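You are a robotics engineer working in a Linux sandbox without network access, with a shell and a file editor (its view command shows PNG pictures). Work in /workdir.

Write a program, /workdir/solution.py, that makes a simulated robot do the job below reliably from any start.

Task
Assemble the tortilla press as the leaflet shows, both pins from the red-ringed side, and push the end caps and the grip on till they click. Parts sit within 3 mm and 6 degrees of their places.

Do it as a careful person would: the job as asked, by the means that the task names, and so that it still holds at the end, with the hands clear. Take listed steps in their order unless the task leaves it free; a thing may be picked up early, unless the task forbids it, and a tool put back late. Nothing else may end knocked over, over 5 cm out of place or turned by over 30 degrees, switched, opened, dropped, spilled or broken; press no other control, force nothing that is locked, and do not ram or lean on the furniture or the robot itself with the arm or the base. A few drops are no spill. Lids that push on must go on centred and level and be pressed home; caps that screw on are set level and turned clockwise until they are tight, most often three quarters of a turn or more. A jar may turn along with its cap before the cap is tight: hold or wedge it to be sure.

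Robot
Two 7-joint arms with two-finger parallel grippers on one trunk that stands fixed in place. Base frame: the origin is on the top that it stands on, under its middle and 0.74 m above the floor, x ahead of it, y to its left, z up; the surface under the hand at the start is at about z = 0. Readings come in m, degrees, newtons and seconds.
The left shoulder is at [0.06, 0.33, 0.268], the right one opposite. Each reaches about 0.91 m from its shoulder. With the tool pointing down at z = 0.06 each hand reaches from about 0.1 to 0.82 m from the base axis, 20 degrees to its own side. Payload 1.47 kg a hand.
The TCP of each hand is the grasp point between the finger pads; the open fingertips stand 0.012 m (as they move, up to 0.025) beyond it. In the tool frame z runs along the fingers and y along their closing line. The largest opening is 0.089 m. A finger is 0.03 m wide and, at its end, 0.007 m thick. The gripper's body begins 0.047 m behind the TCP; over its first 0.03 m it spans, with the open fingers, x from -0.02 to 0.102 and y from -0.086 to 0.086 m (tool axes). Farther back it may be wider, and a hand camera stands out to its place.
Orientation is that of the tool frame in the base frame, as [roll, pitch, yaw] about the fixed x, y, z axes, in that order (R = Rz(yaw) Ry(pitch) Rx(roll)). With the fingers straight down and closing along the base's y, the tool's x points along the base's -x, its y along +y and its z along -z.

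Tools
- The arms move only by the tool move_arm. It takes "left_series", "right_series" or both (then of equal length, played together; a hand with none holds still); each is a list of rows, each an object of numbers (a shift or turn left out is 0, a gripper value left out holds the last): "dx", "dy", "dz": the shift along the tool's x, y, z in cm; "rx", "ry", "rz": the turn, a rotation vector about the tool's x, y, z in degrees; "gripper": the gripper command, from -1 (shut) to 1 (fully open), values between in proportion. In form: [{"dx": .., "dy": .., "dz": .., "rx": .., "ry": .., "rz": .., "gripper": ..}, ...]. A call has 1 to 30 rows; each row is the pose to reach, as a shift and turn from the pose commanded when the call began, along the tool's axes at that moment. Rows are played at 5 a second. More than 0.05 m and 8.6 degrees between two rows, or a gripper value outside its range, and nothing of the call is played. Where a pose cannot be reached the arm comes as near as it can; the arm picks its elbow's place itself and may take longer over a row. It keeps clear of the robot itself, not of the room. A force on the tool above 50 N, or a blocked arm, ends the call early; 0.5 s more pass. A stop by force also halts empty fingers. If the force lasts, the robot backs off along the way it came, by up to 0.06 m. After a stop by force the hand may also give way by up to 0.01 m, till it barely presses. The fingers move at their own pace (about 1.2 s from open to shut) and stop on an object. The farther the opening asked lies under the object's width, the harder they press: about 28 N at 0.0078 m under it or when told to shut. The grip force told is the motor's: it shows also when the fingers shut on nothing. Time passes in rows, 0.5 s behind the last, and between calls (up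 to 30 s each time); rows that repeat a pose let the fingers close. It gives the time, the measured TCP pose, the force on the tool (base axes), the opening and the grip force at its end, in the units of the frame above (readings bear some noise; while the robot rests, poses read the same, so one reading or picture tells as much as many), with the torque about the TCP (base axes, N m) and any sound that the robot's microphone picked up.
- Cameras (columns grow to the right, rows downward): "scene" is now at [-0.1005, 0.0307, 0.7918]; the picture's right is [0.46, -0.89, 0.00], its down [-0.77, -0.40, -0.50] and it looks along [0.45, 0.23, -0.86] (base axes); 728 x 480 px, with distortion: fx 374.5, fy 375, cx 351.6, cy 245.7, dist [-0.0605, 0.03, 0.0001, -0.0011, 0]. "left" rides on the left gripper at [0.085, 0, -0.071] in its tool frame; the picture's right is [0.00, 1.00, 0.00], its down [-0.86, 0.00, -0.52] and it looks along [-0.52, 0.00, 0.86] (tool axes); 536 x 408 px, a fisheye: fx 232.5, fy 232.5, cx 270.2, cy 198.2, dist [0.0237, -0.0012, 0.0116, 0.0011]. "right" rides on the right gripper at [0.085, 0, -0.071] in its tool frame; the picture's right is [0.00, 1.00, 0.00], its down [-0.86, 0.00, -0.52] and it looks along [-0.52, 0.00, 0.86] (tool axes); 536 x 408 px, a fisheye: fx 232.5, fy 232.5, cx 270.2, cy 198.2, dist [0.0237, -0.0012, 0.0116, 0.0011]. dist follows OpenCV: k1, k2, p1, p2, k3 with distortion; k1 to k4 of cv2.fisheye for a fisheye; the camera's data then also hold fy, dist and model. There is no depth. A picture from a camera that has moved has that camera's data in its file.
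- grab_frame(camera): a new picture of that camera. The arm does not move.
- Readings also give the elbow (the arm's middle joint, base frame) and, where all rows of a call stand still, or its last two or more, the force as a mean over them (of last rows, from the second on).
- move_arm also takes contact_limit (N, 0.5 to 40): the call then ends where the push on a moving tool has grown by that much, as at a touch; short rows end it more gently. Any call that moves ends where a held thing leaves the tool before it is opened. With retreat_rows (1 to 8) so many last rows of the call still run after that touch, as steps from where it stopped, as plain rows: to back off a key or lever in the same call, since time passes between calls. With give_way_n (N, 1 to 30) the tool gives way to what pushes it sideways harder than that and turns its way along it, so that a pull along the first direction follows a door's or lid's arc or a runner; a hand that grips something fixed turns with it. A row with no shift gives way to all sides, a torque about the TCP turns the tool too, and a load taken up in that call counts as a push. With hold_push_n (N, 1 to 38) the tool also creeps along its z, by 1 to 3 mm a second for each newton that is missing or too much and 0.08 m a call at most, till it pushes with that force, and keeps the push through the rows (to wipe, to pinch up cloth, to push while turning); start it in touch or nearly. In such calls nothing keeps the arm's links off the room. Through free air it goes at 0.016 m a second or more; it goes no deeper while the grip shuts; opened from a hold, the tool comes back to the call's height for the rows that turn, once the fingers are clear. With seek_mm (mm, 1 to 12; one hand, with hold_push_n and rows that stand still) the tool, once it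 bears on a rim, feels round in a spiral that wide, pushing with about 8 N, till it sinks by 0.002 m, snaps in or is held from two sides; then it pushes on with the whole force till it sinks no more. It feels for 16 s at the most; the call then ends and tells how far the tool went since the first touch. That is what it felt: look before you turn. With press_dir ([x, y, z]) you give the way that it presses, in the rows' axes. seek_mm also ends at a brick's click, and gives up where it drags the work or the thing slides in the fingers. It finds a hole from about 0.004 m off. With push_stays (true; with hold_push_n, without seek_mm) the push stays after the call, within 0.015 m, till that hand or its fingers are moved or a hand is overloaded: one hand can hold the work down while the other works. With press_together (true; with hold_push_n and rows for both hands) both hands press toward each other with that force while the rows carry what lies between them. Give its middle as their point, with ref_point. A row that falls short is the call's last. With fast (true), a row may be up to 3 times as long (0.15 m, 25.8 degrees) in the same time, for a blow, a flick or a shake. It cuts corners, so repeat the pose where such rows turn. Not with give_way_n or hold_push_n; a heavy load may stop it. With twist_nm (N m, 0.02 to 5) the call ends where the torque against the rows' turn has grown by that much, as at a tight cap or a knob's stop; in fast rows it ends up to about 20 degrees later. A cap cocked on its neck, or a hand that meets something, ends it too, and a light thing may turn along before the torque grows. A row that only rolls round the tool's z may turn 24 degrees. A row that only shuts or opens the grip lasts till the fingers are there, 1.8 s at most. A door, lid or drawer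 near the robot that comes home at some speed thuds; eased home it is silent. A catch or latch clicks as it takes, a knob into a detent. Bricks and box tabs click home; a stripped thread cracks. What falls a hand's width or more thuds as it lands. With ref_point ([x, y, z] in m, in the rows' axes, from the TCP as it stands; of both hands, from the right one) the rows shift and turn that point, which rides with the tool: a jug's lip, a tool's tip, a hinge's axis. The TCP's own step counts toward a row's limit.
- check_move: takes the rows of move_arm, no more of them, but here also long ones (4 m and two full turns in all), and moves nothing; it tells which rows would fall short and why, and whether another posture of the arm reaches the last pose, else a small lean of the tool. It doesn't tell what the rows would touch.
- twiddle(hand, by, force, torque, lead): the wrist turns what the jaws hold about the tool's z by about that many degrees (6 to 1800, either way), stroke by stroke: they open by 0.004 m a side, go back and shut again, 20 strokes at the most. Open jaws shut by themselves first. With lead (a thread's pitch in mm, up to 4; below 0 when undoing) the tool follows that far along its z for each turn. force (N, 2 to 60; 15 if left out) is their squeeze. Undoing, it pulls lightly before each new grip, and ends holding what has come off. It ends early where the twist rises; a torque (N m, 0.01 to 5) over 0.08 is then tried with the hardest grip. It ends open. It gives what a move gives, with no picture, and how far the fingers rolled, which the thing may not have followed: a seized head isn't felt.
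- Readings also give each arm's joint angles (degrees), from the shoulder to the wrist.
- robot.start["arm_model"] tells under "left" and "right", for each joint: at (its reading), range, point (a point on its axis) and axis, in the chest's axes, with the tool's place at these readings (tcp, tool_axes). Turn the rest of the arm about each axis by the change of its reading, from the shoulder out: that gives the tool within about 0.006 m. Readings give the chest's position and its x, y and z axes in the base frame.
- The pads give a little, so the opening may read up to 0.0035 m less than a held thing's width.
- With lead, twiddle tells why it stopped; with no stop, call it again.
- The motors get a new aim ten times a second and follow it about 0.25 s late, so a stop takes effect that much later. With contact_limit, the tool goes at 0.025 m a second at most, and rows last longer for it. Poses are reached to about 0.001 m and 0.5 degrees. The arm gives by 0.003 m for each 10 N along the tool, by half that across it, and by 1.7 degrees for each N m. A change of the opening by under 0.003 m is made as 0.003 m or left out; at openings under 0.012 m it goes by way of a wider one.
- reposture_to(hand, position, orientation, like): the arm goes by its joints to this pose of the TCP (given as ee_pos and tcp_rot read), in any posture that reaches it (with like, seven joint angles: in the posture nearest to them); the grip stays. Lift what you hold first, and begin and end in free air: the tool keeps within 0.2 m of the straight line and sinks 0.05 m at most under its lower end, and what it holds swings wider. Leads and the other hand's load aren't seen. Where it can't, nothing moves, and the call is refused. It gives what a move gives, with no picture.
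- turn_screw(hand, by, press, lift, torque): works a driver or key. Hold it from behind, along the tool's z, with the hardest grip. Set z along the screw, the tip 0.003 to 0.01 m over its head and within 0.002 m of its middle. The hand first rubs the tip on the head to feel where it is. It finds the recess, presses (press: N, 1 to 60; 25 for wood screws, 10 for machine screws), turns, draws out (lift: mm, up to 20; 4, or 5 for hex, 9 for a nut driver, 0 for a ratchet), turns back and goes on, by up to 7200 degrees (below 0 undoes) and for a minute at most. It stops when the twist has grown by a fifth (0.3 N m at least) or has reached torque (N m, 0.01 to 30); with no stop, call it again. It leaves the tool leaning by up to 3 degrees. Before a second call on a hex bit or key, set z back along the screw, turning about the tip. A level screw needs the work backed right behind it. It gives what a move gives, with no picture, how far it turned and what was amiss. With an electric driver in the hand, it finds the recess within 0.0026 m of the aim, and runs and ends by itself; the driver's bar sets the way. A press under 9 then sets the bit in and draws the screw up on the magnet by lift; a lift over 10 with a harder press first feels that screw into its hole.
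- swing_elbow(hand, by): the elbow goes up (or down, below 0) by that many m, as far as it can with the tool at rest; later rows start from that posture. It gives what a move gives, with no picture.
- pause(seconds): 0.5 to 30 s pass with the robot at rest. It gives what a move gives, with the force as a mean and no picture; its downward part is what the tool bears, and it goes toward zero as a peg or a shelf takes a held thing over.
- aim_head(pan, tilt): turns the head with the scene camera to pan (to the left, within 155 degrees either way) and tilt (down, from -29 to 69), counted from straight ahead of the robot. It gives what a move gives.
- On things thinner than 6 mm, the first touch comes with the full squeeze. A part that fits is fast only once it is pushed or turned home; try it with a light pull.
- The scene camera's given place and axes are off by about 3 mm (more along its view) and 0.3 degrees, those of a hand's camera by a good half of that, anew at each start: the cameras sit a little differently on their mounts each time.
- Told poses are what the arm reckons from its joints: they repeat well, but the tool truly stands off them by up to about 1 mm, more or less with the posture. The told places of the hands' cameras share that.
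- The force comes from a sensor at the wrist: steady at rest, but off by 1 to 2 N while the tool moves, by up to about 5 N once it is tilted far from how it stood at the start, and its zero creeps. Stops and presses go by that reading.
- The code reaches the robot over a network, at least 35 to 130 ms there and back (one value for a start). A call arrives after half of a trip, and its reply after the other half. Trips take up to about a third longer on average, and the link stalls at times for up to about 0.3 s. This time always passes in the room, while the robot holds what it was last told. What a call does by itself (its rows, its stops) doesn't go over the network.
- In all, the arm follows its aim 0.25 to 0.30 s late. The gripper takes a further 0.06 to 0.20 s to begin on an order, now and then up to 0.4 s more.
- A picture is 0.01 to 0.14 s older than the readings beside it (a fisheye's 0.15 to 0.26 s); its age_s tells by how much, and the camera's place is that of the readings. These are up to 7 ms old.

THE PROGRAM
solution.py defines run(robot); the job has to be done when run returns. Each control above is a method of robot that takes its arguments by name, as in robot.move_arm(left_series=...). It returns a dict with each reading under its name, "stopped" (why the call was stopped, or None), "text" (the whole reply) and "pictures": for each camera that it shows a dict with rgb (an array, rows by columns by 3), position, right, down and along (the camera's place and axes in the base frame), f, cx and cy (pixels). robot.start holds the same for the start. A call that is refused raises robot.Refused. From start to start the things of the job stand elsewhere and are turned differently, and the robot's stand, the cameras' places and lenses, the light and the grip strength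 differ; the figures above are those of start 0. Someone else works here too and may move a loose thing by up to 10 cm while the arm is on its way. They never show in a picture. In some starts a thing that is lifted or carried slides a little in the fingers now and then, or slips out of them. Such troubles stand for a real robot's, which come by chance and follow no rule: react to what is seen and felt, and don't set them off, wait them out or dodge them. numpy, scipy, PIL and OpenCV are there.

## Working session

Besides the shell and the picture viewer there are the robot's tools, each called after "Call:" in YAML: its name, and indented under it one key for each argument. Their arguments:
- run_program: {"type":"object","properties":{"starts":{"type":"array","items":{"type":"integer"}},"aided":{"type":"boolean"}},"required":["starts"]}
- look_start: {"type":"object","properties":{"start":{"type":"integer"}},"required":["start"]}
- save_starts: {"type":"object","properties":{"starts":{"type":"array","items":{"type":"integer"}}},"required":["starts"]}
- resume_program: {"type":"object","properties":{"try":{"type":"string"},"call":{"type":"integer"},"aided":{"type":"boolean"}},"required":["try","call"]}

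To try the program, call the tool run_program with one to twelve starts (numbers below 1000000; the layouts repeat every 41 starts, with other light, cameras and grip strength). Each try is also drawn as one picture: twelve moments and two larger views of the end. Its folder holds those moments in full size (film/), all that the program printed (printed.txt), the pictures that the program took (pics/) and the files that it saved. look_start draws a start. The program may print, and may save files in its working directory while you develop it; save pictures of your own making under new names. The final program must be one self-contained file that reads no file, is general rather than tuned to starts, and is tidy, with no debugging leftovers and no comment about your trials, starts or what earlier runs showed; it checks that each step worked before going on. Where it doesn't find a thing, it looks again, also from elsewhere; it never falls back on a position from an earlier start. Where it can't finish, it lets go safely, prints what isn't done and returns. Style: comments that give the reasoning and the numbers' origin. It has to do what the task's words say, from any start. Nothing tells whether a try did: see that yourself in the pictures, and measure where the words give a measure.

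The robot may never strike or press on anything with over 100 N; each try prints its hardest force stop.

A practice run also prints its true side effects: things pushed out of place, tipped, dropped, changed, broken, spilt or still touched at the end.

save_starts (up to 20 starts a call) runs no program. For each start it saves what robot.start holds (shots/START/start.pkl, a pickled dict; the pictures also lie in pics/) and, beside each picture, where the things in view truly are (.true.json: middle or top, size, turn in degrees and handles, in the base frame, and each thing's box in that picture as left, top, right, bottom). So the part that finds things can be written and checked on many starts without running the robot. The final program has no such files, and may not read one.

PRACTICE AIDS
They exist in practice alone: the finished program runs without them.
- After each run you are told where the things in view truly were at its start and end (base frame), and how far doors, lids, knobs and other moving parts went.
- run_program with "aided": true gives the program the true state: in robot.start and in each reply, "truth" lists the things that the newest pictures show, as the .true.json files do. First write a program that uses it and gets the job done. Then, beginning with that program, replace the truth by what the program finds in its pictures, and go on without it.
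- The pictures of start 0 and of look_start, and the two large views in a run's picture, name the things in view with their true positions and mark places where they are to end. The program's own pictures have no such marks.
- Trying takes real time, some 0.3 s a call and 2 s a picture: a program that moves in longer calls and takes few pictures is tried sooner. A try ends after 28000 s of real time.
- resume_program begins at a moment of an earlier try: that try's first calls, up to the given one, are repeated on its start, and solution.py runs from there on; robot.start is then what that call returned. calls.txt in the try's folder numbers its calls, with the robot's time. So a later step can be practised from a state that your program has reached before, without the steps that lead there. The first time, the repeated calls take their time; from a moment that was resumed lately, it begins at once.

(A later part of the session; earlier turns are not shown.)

```bash
cd /workdir; cat src/k_job.py
```

```text
# ----------------------------------------------------------------------------
# The job
# ----------------------------------------------------------------------------

class Job:
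    def __init__(self, robot):
        self.link, self.room = Link(robot), Room()
        self.arms = {side: Arm(self.link, self.room, side) for side in SHOULDER}
        for side, arm in self.arms.items():
            arm.other = self.arms[OTHER[side]]
        self.sight, self.planner = Sight(self.link, self.room, self.arms), Planner(self.room)

    def pick(self, arm, part, G, seat):
        """Grips the part and lifts it. Gives False, with the hand empty, if it lies otherwise than planned."""
        kind, planned, seated = part.kind, part.pose, part.carrier is not None
        for _ in range(3):
            before = part.pose
            arm.go(pose(HOVER) @ part.pose @ G, kind.opening, [part.pose @ G])
            picture = self.sight.look(arm.side)
            if self.sight.track_lying(part, picture) is False:
                self.sight.find(part, picture)
                return False
            if np.any(np.greater(gap(planned, part.pose), (0.015, 15))):
                return False
            if np.all(np.less(gap(before, part.pose), (0.004, 4))):
                break
        # If the grip fails, the part is searched anew; a small one on the press can't have gone far.
        part.inspected = seated and kind not in LARGE
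        if not arm.descend(part.pose @ G, 6):
            raise Mishap(f"the fingers met something on their way down to the {part.name}")
        width = arm.grip()
        # The lever's bar is 11.4 mm wide and 15 mm high, so the jaws tell if it has fallen on its side.
        # On the press it may also lie on an edge; it settles on a face when it is laid on the table.
        rolled = kind is LEVERS and 14.2 * MM < width < (21 if seated else 17) * MM
        if abs(width - kind.width) > 2.2 * MM and not rolled:
            raise Mishap(f"the fingers didn't close on the {part.name}")
        arm.load, part.inspected, part.bound, part.home = part, True, False, None if seated else part.pose
        part.put(part.pose, arm)
        # What is already on the press has to come off the way that it went on.
        if seated and not arm.line(moved(arm.pose, seat.outward(self.room.base.pose)), 0.004, contact_limit=8):
            self.leave(arm, self.room.base)
            raise Mishap(f"the {part.name} doesn't come off the press")
        arm.lift(0.045)
        if rolled and not seated:
            self.roll_over(arm)
        return arm.load is part

    def roll_over(self, arm):
        """No hand can turn the lever by a right angle close to the table. So it is passed to the other
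        hand, which lays it down upright."""
        lever, taker = arm.load, arm.other
        lever.put(lever.pose @ shift(z=-2.3 * MM), arm)
        giving, taking, T = self.planner.handover(arm.side, lever)
        arm.go(giving)
        taker.go(taking @ shift(z=-0.05), LEVERS.opening + 6 * MM)
        if not taker.line(taking, 0.005, contact_limit=6) or abs(taker.grip() - LEVERS.width) > 2.2 * MM:
            taker.release(LEVERS.opening + 6 * MM)
            taker.line(taking @ shift(z=-0.05))
            raise Mishap("the other hand didn't get hold of the lever")
        arm.release(LEVERS.opening + 6 * MM)
        taker.load, lever.home = lever, None
        lever.put(T, taker)
        arm.line(giving @ shift(z=-0.05))
        self.lay(taker, self.planner.resting_place(taker.side, lever))
        lever.inspected = False

    def tip_over(self, cap, seat):
        side, G, tipped, place = self.planner.tipping(cap, seat)
        if self.pick(self.arms[side], cap, G, seat):
            cap.offset, cap.shape = inv(tipped), CAP
            self.lay(self.arms[side], place)
            cap.inspected = False

    def drag(self, part, side, G, by):
        """The fingertips hold better on a part than the part does on the table; with 12 N even the plate follows."""
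        arm, start = self.arms[side], part.pose @ G
        arm.go(pose(HOVER) @ start, SHUT, [start, moved(start, by)])
        seen = self.sight.track_lying(part, self.sight.look(side))
        part.inspected = False
        if seen is False or not arm.descend(part.pose @ G, 4):
            raise Mishap(f"the fingertips didn't get onto the {part.name}")
        arm.follow([arm.pose] * 5, hold_push_n=12)
        arm.line(moved(arm.pose, by), 0.005, hold_push_n=12)
        part.put(moved(part.pose, by))
        arm.lift(0.045)

    def leave(self, arm, carrier=None):
        part = arm.load
        arm.release(part.kind.opening)
        part.put(part.pose, carrier)
        arm.lift(0.045)

    def lay(self, arm, place):
        """Lays what the hand holds on the table."""
        part = arm.load
        arm.go(pose(HOVER) @ place @ inv(part.offset))
        part.inspected = self.sight.track_load(arm, self.sight.look(arm.side))
        self.lower(arm, place)
        self.leave(arm)
        part.put(place)

    def lower(self, arm, place):
        """Lowers the load till its weight is off the hand and it presses with some 3 N, for which the arm
        gives by up to 4 mm. Tells how far above its place it stopped. A mere brush may stop it too, so it
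        goes on once more; a lever that has tipped in the fingers is then pressed level, which takes 4 N."""
        goal = place @ inv(arm.load.offset)
        near, below = pose(0.006 * UP) @ goal, pose(-0.004 * UP) @ goal
        for limit in {PLATES: (7, 7), LEVERS: (4, 9)}.get(arm.load.kind, (4, 4)):
            arm.follow(steps(arm.pose, near, 0.005) + steps(near, below, 0.002), contact_limit=limit)
            height = arm.load.pose[2, 3] - place[2, 3]
            if height < 0.003:
                break
        return height

    def fetch(self, part, seat):
        """Gets the part into a hand that can bring it to its seat."""
        self.inspect_base()
        if isinstance(part.carrier, Arm):
            if part.bound:
                return part.carrier
            self.recover(lay_down=True)
        for _ in range(6):
            if not part.inspected:
                self.sight.inspect(part)
            if part.shape is UPENDED_CAP:
                self.tip_over(part, seat)
                continue
            ways, holds = self.planner.direct(part, seat), self.planner.holds(part)
            # Grey on grey, the lever's ends don't show well on the press; on the table they do.
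            by_table = not ways or part.kind is LEVERS and part.carrier is not None
            if by_table or ways[0][0] > 2:
                aside = self.planner.lay_aside(part, seat, holds[:8]) if holds else None
                if aside and (by_table or aside[0] + (3 if part.kind is PINS else 1) < ways[0][0]):
                    _, side, G, place = aside
                    if self.pick(self.arms[side], part, G, seat):
                        self.lay(self.arms[side], place)
                    continue
            if not holds and part.kind in LARGE and part.carrier is None:
                way = self.planner.dragging(part)
                if way:
                    self.drag(part, *way)
                    continue
            if not ways:
                part.inspected = part.carrier is not None
                self.make_reachable()
                raise Mishap(f"no hand can take the {part.name} to its place")
            _, side, G = ways[0]
            if self.pick(self.arms[side], part, G, seat):
                part.bound = True
                return self.arms[side]
        raise Mishap(f"the {part.name} couldn't be taken up")

    def inspect_base(self):
        """After a search, the base's place is only roughly known. A disc in the hand would hide it."""
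        if not self.room.base.inspected:
            self.recover(lay_down=any(part.carrier in self.arms.values() for part in self.room.parts[:2]))
            self.sight.inspect(self.room.base)

    def measure_base(self, picture):
        if self.sight.track_base(picture) is False:
            self.sight.find(self.room.base, picture)
            raise Mishap("the base wasn't where it had been")

    def present(self, arm, seat):
        way = seat.way(self.room.base.pose) @ inv(arm.load.offset)
        arm.go(way[0], then=way[1:])
        self.align(arm, seat)

    def align(self, arm, seat):
        """Brings the load to the stand-off before its seat. Load and press are measured in the same
        picture, so that the errors of the arm and the camera's place cancel."""
        part, lever = arm.load, self.room.parts[2]
        for _ in range(4):
            picture = self.sight.look(arm.side)
            if self.sight.track_load(arm, picture) is False:
                raise Mishap(f"the {part.name} doesn't sit in the fingers as it should")
            self.measure_base(picture)
            press = self.room.base.pose
            if part.kind is GRIPS:
                # The lever has play on its pin, so the grip is lined up with the lever itself.
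                lever.offset = flat(*lever.offset[:2, 3], yaw_of(lever.offset), LEVER_SEAT.pose[2, 3])
                self.sight.track(lever, picture, (0.5, 0.5, 0, 0, 0, 0.7), (1, 1, 0, 0, 0, 3))
                press = lever.pose @ inv(LEVER_SEAT.pose)
            goal = seat.way(press)[1] @ inv(part.offset)
            distance, angle = gap(arm.pose, goal)
            if not arm.descend(goal, 5):
                raise Mishap(f"the {part.name} met something before its place")
            if distance < 0.003 and angle < 2:
                break

    def let_go(self, arm, seat):
        """Leaves the load on the press and looks from above whether it stays in its seat."""
        part, base = arm.load, self.room.base
        self.leave(arm, base)
        part.put(base.pose @ seat.pose, base)
        picture = self.sight.look(arm.side)
        self.measure_base(picture)
        if not self.sight.track(part, picture, (1.5, 1.5, 0, 0, 0, 1), (6, 6, 0, 0, 0, 5)):
            self.sight.find(part, picture)
            raise Mishap(f"the {part.name} didn't stay on the press")
        if not seat.holds(part):
            raise Mishap(f"the {part.name} isn't quite in its place")

    def lay_in(self, part, seat):
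        """Liner, plate and lever are lowered into their seats. If a lug or an eye lands on an ear,
        it is tried 2 mm (1 degree about the dish's middle) to either side."""
        base, aim = self.room.base, seat
        arm = self.fetch(part, seat)
        self.present(arm, seat)
        for turned in (1, -1, None):
            arm.way_out = arm.pose
            if self.lower(arm, base.pose @ aim.pose) < 0.003:
                return self.let_go(arm, seat)
            arm.draw_back()
            if turned:
                aim = seat.at(turn("z", turned) @ seat.pose)
                self.align(arm, aim)
        raise Mishap(f"the {part.name} stopped above its seat")

    def slide(self, arm, seat, force, beyond):
        """Pushes the load along its axis to its seat. Tells by how much it stopped short."""
        place = self.room.base.pose @ seat.pose
        inward = -unit(seat.outward(self.room.base.pose))
        if arm.way_out is None:
            arm.way_out = arm.pose
        arm.line(moved(place, beyond * inward) @ inv(arm.load.offset), 0.004, contact_limit=force)
        return (place - arm.measured @ arm.load.offset)[:3, 3] @ inward

    def insert_pin(self, pin, k):
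        """A pin slides in loosely; 5 N is less than moves the press. The camera looks down on its tip and
        tells its height least well, so a tip that meets the ear is tried higher and lower."""
        hinged, seat = self.room.parts[1 + k], PIN_SEATS[k]
        if pin.carrier is not self.room.base and not SEATS[1 + k].holds(hinged):
            self.recover(lay_down=True)
            self.lay_in(hinged, SEATS[1 + k])
        arm, aim, blocked = self.fetch(pin, seat), seat, 0
        self.present(arm, seat)
        for tipped in (2.5, -2.5, 5, 8, None):
            short = self.slide(arm, aim, 5, 0.001)
            # Under 30 mm short, the tip is through the hinged part, and only has to find the far ear's hole.
            if 0.003 < short < 0.03:
                short = self.slide(arm, aim, 7, 0.002)
            # From above, a pin that has ridden up onto the ears looks like one that is through them.
            if short < 0.003 and arm.caught():
                return self.let_go(arm, seat)
            arm.draw_back()
            # 35 to 55 mm short, the tip is through the ear, and it is the hinged part that is in its way.
            blocked += 0.035 < short < 0.055
            if blocked == 2:
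                self.recover(lay_down=True)
                self.lay_in(hinged, SEATS[1 + k])
                break
            if tipped:
                aim = seat.at(seat.pose @ turn("y", tipped))
                self.align(arm, aim)
        raise Mishap("the pin didn't go through")

    def track_pin(self, pin, k, picture):
        """In its ears, a pin can only have slid along them."""
        guesses = ((self.room.base.pose @ PIN_SEATS[k].pose @ shift(out * MM), 8, 0.1) for out in range(0, 25, 5))
        return self.sight.track(pin, picture, (2, 0.5, 0.3, 0, 0, 0.5), (6, 0.5, 0.3, 0, 0, 2), guesses=guesses)

    def put_cap(self, pin, cap, k):
        """The cap goes on up to its catch and then takes the loose pin along for the last 2 to 4 mm. From 6 mm on,
        little more than the pin's taper is in it and it would fall off; it is then tried higher and lower."""
        seat = CAP_SEATS[k]
        for raised in (0, 0.7, -0.7):
            if not PIN_SEATS[k].holds(pin):
                self.recover(lay_down=True)
                # The cap's mouth may not have faced the pin at all, so it gets another close look.
                cap.inspected = cap.carrier is not None
                self.insert_pin(pin, k)
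            arm, aim = self.fetch(cap, seat), seat.at(shift(z=raised * MM) @ seat.pose)
            self.present(arm, aim)
            short = self.slide(arm, aim, 5, 0)
            seen = self.track_pin(pin, k, self.sight.look(arm.side))
            if seen and short + (pin.offset - PIN_SEATS[k].pose)[0, 3] < 0.005:
                return self.let_go(arm, seat)
            arm.draw_back()
            self.track_pin(pin, k, self.sight.look(arm.side))
        raise Mishap("the cap didn't go onto the pin")

    def worker(self, tools, opening):
        """The arm and the one of these tool poses at the press that suit each other best."""
        ways = [(cost + 0.5 * gap(arm.pose, self.room.base.pose @ G)[0], arm, G) for arm in self.arms.values()
                for cost, G in zip(self.planner.working(arm.side, tools, opening), tools)]
        cost, arm, G = min(ways, key=lambda way: way[0])
        if not np.isfinite(cost):
            self.make_reachable()
            raise Mishap("no hand reaches its place at the press")
        return arm, G

    def click_cap(self, pin, cap, tools):
        """The cap's catch takes more force than would push the press away, so one hand squeezes
        the pin's head and the cap together."""
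        base = self.room.base
        self.inspect_base()
        arm, G = self.worker(tools, OPEN)
        arm.go(pose(0.7 * HOVER) @ base.pose @ G, OPEN, [base.pose @ G])
        picture = self.sight.look(arm.side)
        self.measure_base(picture)
        for part in (pin, cap):
            self.sight.track(part, picture, (1.5, 0.5, 0.3, 0, 0, 0.5), (6, 0.5, 0.3, 0, 0, 2))
        head, end = pin.offset[0, 3] + PIN.high[0], cap.offset[0, 3] + CAP.low[0]
        if not arm.descend(base.pose @ shift((head + end) / 2) @ G, 4):
            raise Mishap("the jaws didn't go over the pin and its cap")
        self.link.heard = ""
        length = arm.grip()
        # The pair may have play between the ears; it is left with the pin's head against its ear.
        arm.line(base.pose @ shift(-0.001) @ G, 0.002)
        arm.release(OPEN)
        arm.lift(0.05)
        # Clicked together they measure 81.3 mm in the jaws, loose 2 mm more.
        if "snap" not in self.link.heard and not 0.0795 < length < 0.0822:
            raise Mishap("the cap didn't click")

    def push_grip(self, grip):
        """The grip clicks at 16 N and the press slides at 9 N, so the other hand holds it by an ear."""
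        base, lever, seat = self.room.base, self.room.parts[2], GRIP_SEAT
        arm = self.fetch(grip, seat)
        holder = arm.other
        costs = self.planner.holding(arm.side, base.pose @ seat.pose @ inv(grip.offset))[0]
        if not np.isfinite(costs.min()):
            raise Mishap("the other hand can't hold the press")
        G = HOLDS[costs.argmin()]
        self.present(arm, seat)
        holder.go(pose(HOVER) @ base.pose @ G, HOLD_OPENING)
        self.measure_base(self.sight.look(holder.side))
        if not holder.descend(base.pose @ G, 6):
            raise Mishap("the fingers met something on their way down to the ear")
        holder.grip()
        # The spigot's taper catches the grip from 2 mm off; if it doesn't, the grip is tried all round that.
        for across, up in ((0, 0), (0, 2.5), (0, -2.5), (2.5, 1), (-2.5, 1), (0, 5)):
            aim = seat.at(shift(across * MM, 0, up * MM) @ seat.pose)
            self.align(arm, aim)
            if self.slide(arm, aim.at(lever.offset @ inv(LEVER_SEAT.pose) @ aim.pose), 8, -0.045) < 0.05:
                break
            arm.draw_back()
        else:
            raise Mishap("the grip didn't go onto the lever")
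        if self.slide(arm, seat, 10, -0.006) > 0.012:
            raise Mishap("the grip sticks on the lever")
        # Both arms give by some 0.5 mm for each newton, so the hand aims well beyond the seat.
        self.link.heard = ""
        for beyond in (0.012, 0.016, 0.020, 0.025):
            self.slide(arm, seat, 28, beyond)
            if "snap" in self.link.heard or arm.push > 27:
                break
        arm.ease()
        if "snap" not in self.link.heard:
            raise Mishap("the grip didn't click")
        arm.release(grip.kind.opening)
        grip.put(base.pose @ seat.pose, base)
        holder.release(HOLD_OPENING)
        holder.lift(0.06)
        arm.lift(0.06)

    def true_up(self, part, seat):
        """Plate and lever have some degrees of play on their pins. Only from straight above can a sideways
        offset be told from a height. A part that is off by over 1.3 mm of the 3 mm allowed is drawn straight."""
        base = self.room.base
        self.inspect_base()
        arm, G = self.worker([seat.pose @ G for G in part.kind.grasps], part.kind.opening)
        for _ in range(4):
            arm.go(pose(HOVER) @ base.pose @ G, part.kind.opening, [base.pose @ G])
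            picture = self.sight.look(arm.side)
            self.measure_base(picture)
            if not self.sight.track(part, picture, (1.5, 1.5, 0, 0, 0, 1), (6, 3, 0, 0, 0, 5)):
                raise Mishap(f"the {part.name} doesn't show in its place")
            if abs(apply(part.offset - seat.pose, part.kind.middle)[0]) < 1.3 * MM:
                arm.lift(0.04)
                return
            start = part.pose @ inv(seat.pose) @ G
            if not arm.descend(start, 6):
                raise Mishap(f"the fingers met something on their way down to the {part.name}")
            arm.grip()
            # Only the swing is undone: along the press, the pin holds the part.
            along = apply(inv(base.pose), start[:3, 3])[1] - G[1, 3]
            arm.line(base.pose @ shift(0, along) @ G, 0.002)
            arm.release(part.kind.opening)
            part.put(base.pose @ seat.pose, base)
            arm.lift(0.045)
        raise Mishap(f"the {part.name} doesn't stay straight")

    def stand_clear(self):
        """Takes the hands away from the press, which is taken for a ball of 0.15 m about the base's middle."""
        press = self.room.base.middle[None, None], np.array([0.15])
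        for arm in self.arms.values():
            if apart(arm.posture.balls(), press).min() < 0.05:
                arm.retire(press)

    def make_reachable(self):
        """Draws the press to where the arms get at both its hinges and at the lever's end. That can be done
        as long as the lever's pin isn't in the jaws' way."""
        if self.room.parts[5].carrier:
            return
        for thing in [self.room.base] + self.room.parts:
            if not thing.inspected:
                self.sight.inspect(thing)
        for _ in range(3):
            way = self.planner.work_place()
            if way is None:
                return
            side, G, places = way
            arm, base = self.arms[side], self.room.base
            arm.go(pose(1.5 * HOVER) @ base.pose @ G, TOW_OPENING, np.array(places[::3]) @ G)
            self.measure_base(self.sight.look(side))
            goal = base.pose @ G
            if not arm.descend(goal, 6):
                raise Mishap("the fingers met something on their way down to the base")
            arm.grip()
            arm.follow([goal @ inv(G) @ inv(places[0]) @ T @ G for T in places[1:] + places[-1:]])
            place = arm.measured @ inv(G)
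            base.put(flat(*place[:2, 3], yaw_of(place)))
            arm.release(TOW_OPENING)
            arm.lift(0.075)
            base.inspected = False
            picture = self.sight.view(apply(base.pose, BASE.hull), UP, 0.14) or self.sight.look(side)
            base.inspected = bool(self.sight.track_base(picture))
            self.inspect_base()
            self.sight.track(self.room.parts[1], picture, (1.5, 1.5, 0, 0, 0, 1), (6, 6, 0, 0, 0, 3))

    def recover(self, lay_down):
        """Gets both hands out of the work. A load stays in its hand, unless it is to be gripped anew."""
        for arm in sorted(self.arms.values(), key=lambda arm: arm.load is None):
            if arm.load is None and (arm.gripping or arm.opening < 0.02):
                arm.release(max(arm.opening + 14 * MM, 0.035))
            elif arm.load and not arm.draw_back():
                self.leave(arm, self.room.base)
            if arm.pose[2, 3] < 0.11:
                arm.lift(0.12 - arm.pose[2, 3])
        for arm in self.arms.values():
            if arm.met is not None:
                spot, arm.met = arm.met, None
                self.sight.review(spot)
            if arm.load and lay_down:
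                self.lay(arm, self.planner.resting_place(arm.side, arm.load))

    def attempt(self, step, *arguments):
        for count in range(8):
            try:
                if count:
                    self.recover(lay_down=count % 2 == 0)
                return step(*arguments)
            except Mishap as mishap:
                print("Mishap:", mishap)
                trouble = mishap
        raise trouble

    def assemble(self):
        liner, plate, lever, grip, *small = self.room.parts
        tasks = [("find the parts", self.sight.survey), ("lay in the liner", self.lay_in, liner, LINER_SEAT),
                 ("lay on the plate", self.lay_in, plate, PLATE_SEAT), ("place the press", self.make_reachable)]
        for k, hinge in enumerate(("plate", "lever")):
            pin, cap = small[k], small[2 + k]
            tasks += [("lay in the lever", self.lay_in, lever, LEVER_SEAT)] * k
            tasks += [(f"pin the {hinge}", self.insert_pin, pin, k),
                      (f"cap the {hinge}'s pin", self.put_cap, pin, cap, k),
                      (f"click the {hinge}'s cap", self.click_cap, pin, cap, SQUEEZES[k])]
        tasks += [("push on the grip", self.push_grip, grip), ("true up the plate", self.true_up, plate, PLATE_SEAT),
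                  ("true up the lever", self.true_up, grip, GRIP_SEAT), ("take the hands clear", self.stand_clear)]
        for k, (_, *step) in enumerate(tasks):
            try:
                self.attempt(*step)
            except Mishap:
                print("Not done:", ", ".join(task[0] for task in tasks[k:]))
                with contextlib.suppress(Mishap):
                    self.attempt(self.recover, True)
                return
        print("Done: the press is assembled.")


def run(robot):
    Job(robot).assemble()
```

```bash
cd /workdir; cat src/h_arm.py
```

```text
# ----------------------------------------------------------------------------
# Moving the arms
# ----------------------------------------------------------------------------

class Link:
    """The robot's calls and its latest readings."""

    def __init__(self, robot):
        self.robot, self.readings, self.heard = robot, dict(robot.start), ""

    def call(self, name, **arguments):
        try:
            reply = getattr(self.robot, name)(**arguments)
        except self.robot.Refused as refusal:
            raise Mishap(f"{name} was refused: {refusal}") from None
        self.readings.update(reply)
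        self.heard += reply.get("heard") or ""
        return reply


class Arm:
    """One arm. Rows count from the commanded pose, which is carried along in `pose`: readings are
    noisier than the arm's moves, so they only take over where a move didn't end as asked."""

    BLOCKED = 1e4       # the cost of a way on which something would be touched

    def __init__(self, link, room, side):
        self.link, self.room, self.side = link, room, side
        # The other arm; what this one holds; where its last slide began; where it last met something unforeseen.
        self.other = self.load = self.way_out = self.met = None
        self.gripping = False
        self.pose = self.measured

    def reading(self, name):
        return self.link.readings[f"{self.side}_{name}"]

    @property
    def measured(self):
        return pose(self.reading("ee_pos"), Rotation.from_euler("xyz", self.reading("tcp_rot"), True).as_matrix())

    @property
    def opening(self):
        return self.reading("opening")

    @property
    def push(self):
        return float(np.linalg.norm(self.reading("wrist_force")))

    @property
    def posture(self):
        return Posture(self.side, self.pose, self.opening, self.reading("elbow"))

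    @property
    def elbow_room(self):
        return self.room.elbow_room(self.posture)[0]

    @property
    def wound(self):
        """Whether the arm should be unwound, which only an empty one can be."""
        return abs(self.reading("joint angles")[2]) > 100 and not self.gripping

    def rows(self, poses, opening=None):
        rows = []
        for D in inv(self.pose) @ np.array(poses):
            values = np.r_[100 * D[:3, 3], np.degrees(rotvec(D))].tolist()
            rows.append(dict(zip(("dx", "dy", "dz", "rx", "ry", "rz"), values)))
            if opening is not None:
                rows[-1]["gripper"] = float(np.clip(2 * opening / OPEN - 1, -1, 1))
        return {f"{self.side}_series": rows}

    def follow(self, poses, opening=None, **options):
        """Plays the poses and tells whether the tool got to the last one."""
        for k in range(0, len(poses), 30):
            batch = poses[k:k + 30]
            reply = self.link.call("move_arm", **self.rows(batch, opening), **options)
            # Under load the arm gives by up to 0.6 mm and 0.1 degrees for each newton.
            distance, angle = gap(self.measured, batch[-1])
            arrived = not reply["stopped"] and distance < 0.006 + 0.6 * MM * self.push and angle < 3 + 0.1 * self.push
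            way, self.pose = [self.pose, *batch], batch[-1] if arrived else self.measured
            if self.load and self.opening < self.load.kind.width - 5 * MM:
                self.lose(way)
            if not arrived:
                if not reply["stopped"]:
                    self.room.missed[self.side].append(poses[-1])
                return False
        return True

    def lose(self, way):
        """The hand stops only when the empty jaws have shut, some 6 mm a row. The load fell that much earlier."""
        part, self.load, self.gripping = self.load, None, False
        row = np.argmin([gap(T, self.pose)[0] for T in way]) - round(part.kind.width / 0.006)
        T = way[max(row, 0)] @ part.offset
        part.put(part.kind.lying(*apply(T, part.kind.middle)[:2], yaw_of(T)))
        part.inspected = False
        raise Mishap(f"the {part.name} slipped out of the fingers")

    def line(self, goal, step=0.02, **options):
        """Straight to the goal. Its repeat lets the arm, which lags, come to rest before a picture."""
        return self.follow(steps(self.pose, goal, step) + [goal], **options)

    def descend(self, goal, force):
        """Level to above the goal, then down to it, unless something is in the way."""
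        above = moved(goal, max(self.pose[2, 3] - goal[2, 3] - 0.005, 0) * UP)
        poses = steps(self.pose, above, 0.005) + steps(above, goal, 0.005) + [goal]
        if self.follow(poses, contact_limit=force) or gap(self.pose, goal)[0] < 0.0025:
            return True
        self.met = self.pose[:3, 3]
        return False

    def lift(self, height):
        return self.line(moved(self.pose, height * UP))

    def caught(self):
        """Whether the load is held down: a light pull upward meets resistance within 7 mm."""
        start = self.pose
        free = self.line(moved(start, 0.007 * UP), 0.001, contact_limit=3.5)
        self.line(start, 0.002)
        return not free

    def draw_back(self):
        """Back to where a slide began. Tells whether the load came along freely."""
        start, self.way_out = self.way_out, None
        return start is None or self.line(start, 0.004, contact_limit=10)

    def ease(self):
        """Gives way to what the hand pushes against, so that the arm doesn't spring when it lets go."""
        for _ in range(3):
            if self.push > 3:
                self.line(moved(self.pose, 0.5 * MM * np.array(self.reading("wrist_force"))), 0.004)

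    def grip(self):
        self.follow([self.pose], 0)
        self.follow([self.pose])
        self.gripping = True
        return self.opening

    def release(self, opening):
        if self.load:
            self.load.put(self.load.pose)
        self.load, self.gripping, self.way_out = None, False, None
        self.follow([self.pose], opening)

    def polar(self, T, roll):
        """Radius, bearing and height from the arm's foot, and twist, lean and tilt. Moving evenly in these
        goes round the foot and winds the last joint the way that it can."""
        tilt, lean, yaw = Rotation.from_matrix((T @ turn("x", 180))[:3, :3]).as_euler("xyz", True)
        out = T[:2, 3] - SHOULDER[self.side][:2]
        return np.array([np.hypot(*out), heading(out), T[2, 3], roll + wrap(yaw - heading(out) - roll), lean, tilt])

    def unpolar(self, radius, bearing, z, twist, lean=0, tilt=0):
        return flat(*SHOULDER[self.side][:2], bearing, z) @ upright((radius, 0, 0), twist, lean) @ turn("x", tilt)

    def detours(self, a, b):
        """Stations (as in `polar`) from a to b, by way of several heights and radii."""
        for rise, radius in itertools.product((None, 0, 0.04, 0.09, 0.15, 0.22), (None, 0.32, 0.45)):
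            ups = [a.copy(), b.copy()]
            for up in ups:
                up[2] = up[2] if rise is None else max(a[2], b[2]) + rise
                if radius:
                    up[0], up[4] = radius, up[4] if self.load else 0
            yield np.array([a, *ups, b])

    def way(self, stations):
        """The tool's poses through the stations, at every half row."""
        way = [self.pose]
        for p, q in zip(stations, stations[1:]):
            d = q - p
            length = np.linalg.norm((d[0], np.radians(d[1]) * max(p[0], q[0]), d[2]))
            count = 2 * int(np.ceil(max(length / 0.035, np.linalg.norm((d[1] + d[3], d[4], d[5])) / 7.5)))
            way += [self.unpolar(*(p + d * (k + 1) / count)) for k in range(count)]
        return way

    def route(self, goal, openings, avoid):
        """A short way to the goal that keeps its distance. If none of the plain detours is good,
        the best of them is bent about at random, and each bend that helps is kept."""
        a = self.polar(self.pose, self.reading("joint angles")[6] * (1 if self.side == "left" else -1))
        b = self.polar(goal, Posture(self.side, goal).roll[0])
        if abs(a[3] + wrap(b[3] - a[3])) < 188:
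            b[3] = a[3] + wrap(b[3] - a[3])
        best, chosen, chance = np.inf, None, np.random.default_rng(len(self.room.missed[self.side]))

        def bends():
            for tried in range(500):
                if best < 50 + tried / 3:
                    return
                stations = np.vstack([a, np.linspace(*chosen[1:3], 5), b]) if len(chosen) == 4 else chosen.copy()
                hump = np.exp(-((np.arange(5) - chance.uniform(0, 4)) / chance.uniform(0.5, 2)) ** 2)
                stations[1:-1] += hump[:, None] * chance.normal(0, (0.04, 8, 0.04, 20, 0 if self.load else 8, 0))
                yield stations

        for stations in itertools.chain(self.detours(a, b), bends()):
            way = self.way(stations)
            if len(way) / 2 < best:
                cost = len(way) / 2 + self.risk(way, openings, avoid)
                if cost < best:
                    best, chosen = cost, stations
        if best >= self.BLOCKED:
            self.room.missed[self.side].append(goal)
            raise Mishap(f"the {self.side} arm has no free way")
        return self.way(chosen)[2::2] + [goal]

    def risk(self, way, openings, avoid):
        """A way should keep 25 mm off everything and 10 mm inside the reach, except near its ends.
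        What it lacks of that is counted in rows."""
        postures = [Posture(self.side, way, opening) for opening in openings]
        free = np.min([self.room.clearance(posture, (), self.load, self.other.load) for posture in postures], 0)
        if avoid:
            free = np.minimum(free, apart(postures[-1].balls(), self.other.posture.balls())[:, 0] - 0.02)
        risk, blocked, grown = 0, False, 0.005 * np.arange(len(way))
        for margin, wanted in ((free, 0.025), (postures[0].slack(), 0.01)):
            eased = np.minimum(margin[0] + grown, margin[-1] + grown[::-1])
            blocked |= (margin < np.minimum(eased - 0.012, 0.002)).any()
            lacking = np.maximum(np.minimum(eased, wanted) - margin, 0)
            risk += 2500 * lacking.max() + 50 * lacking.sum()
        return risk + blocked * self.BLOCKED

    def go(self, goal, opening=None, then=()):
        """Through free air to the goal. The other arm steps aside, also for the poses to come.
        If this one winds itself up on the way, it is unwound and sets out anew, twice at most."""
        for last in (False, False, True):
            with contextlib.suppress(Mishap):
                self.unwind()
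            # The fingers move on the way: open, they reach wider, and half shut, they reach lower.
            least, most = sorted((self.opening, opening or self.opening))
            poses = self.route(goal, np.linspace(least, most, 1 + round((most - least) / 0.025)), self.other.gripping)
            swept = Posture(self.side, poses[::2] + [goal] + list(then), most).balls()
            if not self.other.gripping and apart(swept, self.other.posture.balls()).min() < 0.05:
                self.other.retire(swept)
            if self.travel(poses, opening, halt_if_wound=not (last or self.wound)):
                return

    def travel(self, poses, opening=None, halt_if_wound=False):
        """Turning swings the elbow out by up to 35 mm a row, where the planning doesn't expect it. So a way is
        gone in legs of eight rows at most, and fewer near the wall, and the elbow is raised again after each."""
        while len(poses):
            had = self.elbow_room
            leg = np.array_split(poses, np.ceil(len(poses) / int(np.clip(1 + had / 0.035, 1, 8))))[0]
            arrived, poses = self.follow(leg, opening), poses[len(leg):]
            # In free air the sensor shows up to 5 N of error, and the plate's 5 N of weight.
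            touched = self.link.readings["stopped"] or self.push > (13 if self.load else 8)
            natural = Posture(self.side, self.pose)
            astray = natural.elbow[0] - self.reading("elbow")
            if np.linalg.norm(astray) > (0.06 if self.elbow_room < 0.04 else 0.1) and abs(natural.roll[0]) < 160:
                self.link.call("swing_elbow", hand=self.side, by=float(abs(astray[2]) + 0.01))
            if touched:
                self.met = self.pose[:3, 3]
                raise Mishap(f"the {self.side} hand met something on its way")
            if len(poses) and self.elbow_room < min(had, 0):
                self.room.missed[self.side].append(poses[-1])
                raise Mishap(f"the {self.side} elbow came too near the wall")
            if len(poses) and halt_if_wound and self.wound:
                return False
        if not arrived:
            raise Mishap(f"the {self.side} hand didn't get where it should")
        return True

    def retire(self, shunned, radii=(0.26, 0.36), heights=(0.16, 0.28)):
        """Goes to a free place nearby, at one of the radii and heights, some 0.1 m from the shunned balls."""
        twist, outward = np.clip(self.posture.roll[0], -90, 90), np.sign(SHOULDER[self.side][1])
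        # Farther inward than 60 degrees, the hand would be shut in behind the camera's pole.
        places = np.array([self.unpolar(radius, outward * bearing, z, twist)
                           for radius in radii for bearing in range(-60, 136, 15) for z in heights])
        free = apart(Posture(self.side, places, self.opening).balls(), shunned).min(1)
        cost = (self.room.strain(self.side, places, self.opening) + 10 * ramp(free, 0.1)
                + np.linalg.norm(places[:, :3, 3] - self.pose[:3, 3], axis=1))
        for k in np.argsort(cost)[:min(12, np.isfinite(cost).sum())]:
            with contextlib.suppress(Mishap):
                return self.travel(self.route(places[k], [self.opening], True))
        raise Mishap(f"the {self.side} arm can't make way")

    def unwind(self):
        """While the upper arm stands upright, joints 1 and 3 may turn against each other, and end up half
        a turn off, near their ends. There (389 mm out, 160 mm up) they can be turned back with the hand still."""
        if self.wound:
            self.retire(self.other.posture.balls(), [0.389], [0.16])
            self.link.call("swing_elbow", hand=self.side, by=0.2)
            first, _, third, *others = self.reading("joint angles")
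            self.link.call("reposture_to", hand=self.side, position=self.reading("ee_pos"),
                           orientation=self.reading("tcp_rot"), like=[wrap(first + third), 0, 0, *others])
            self.pose = self.measured
```

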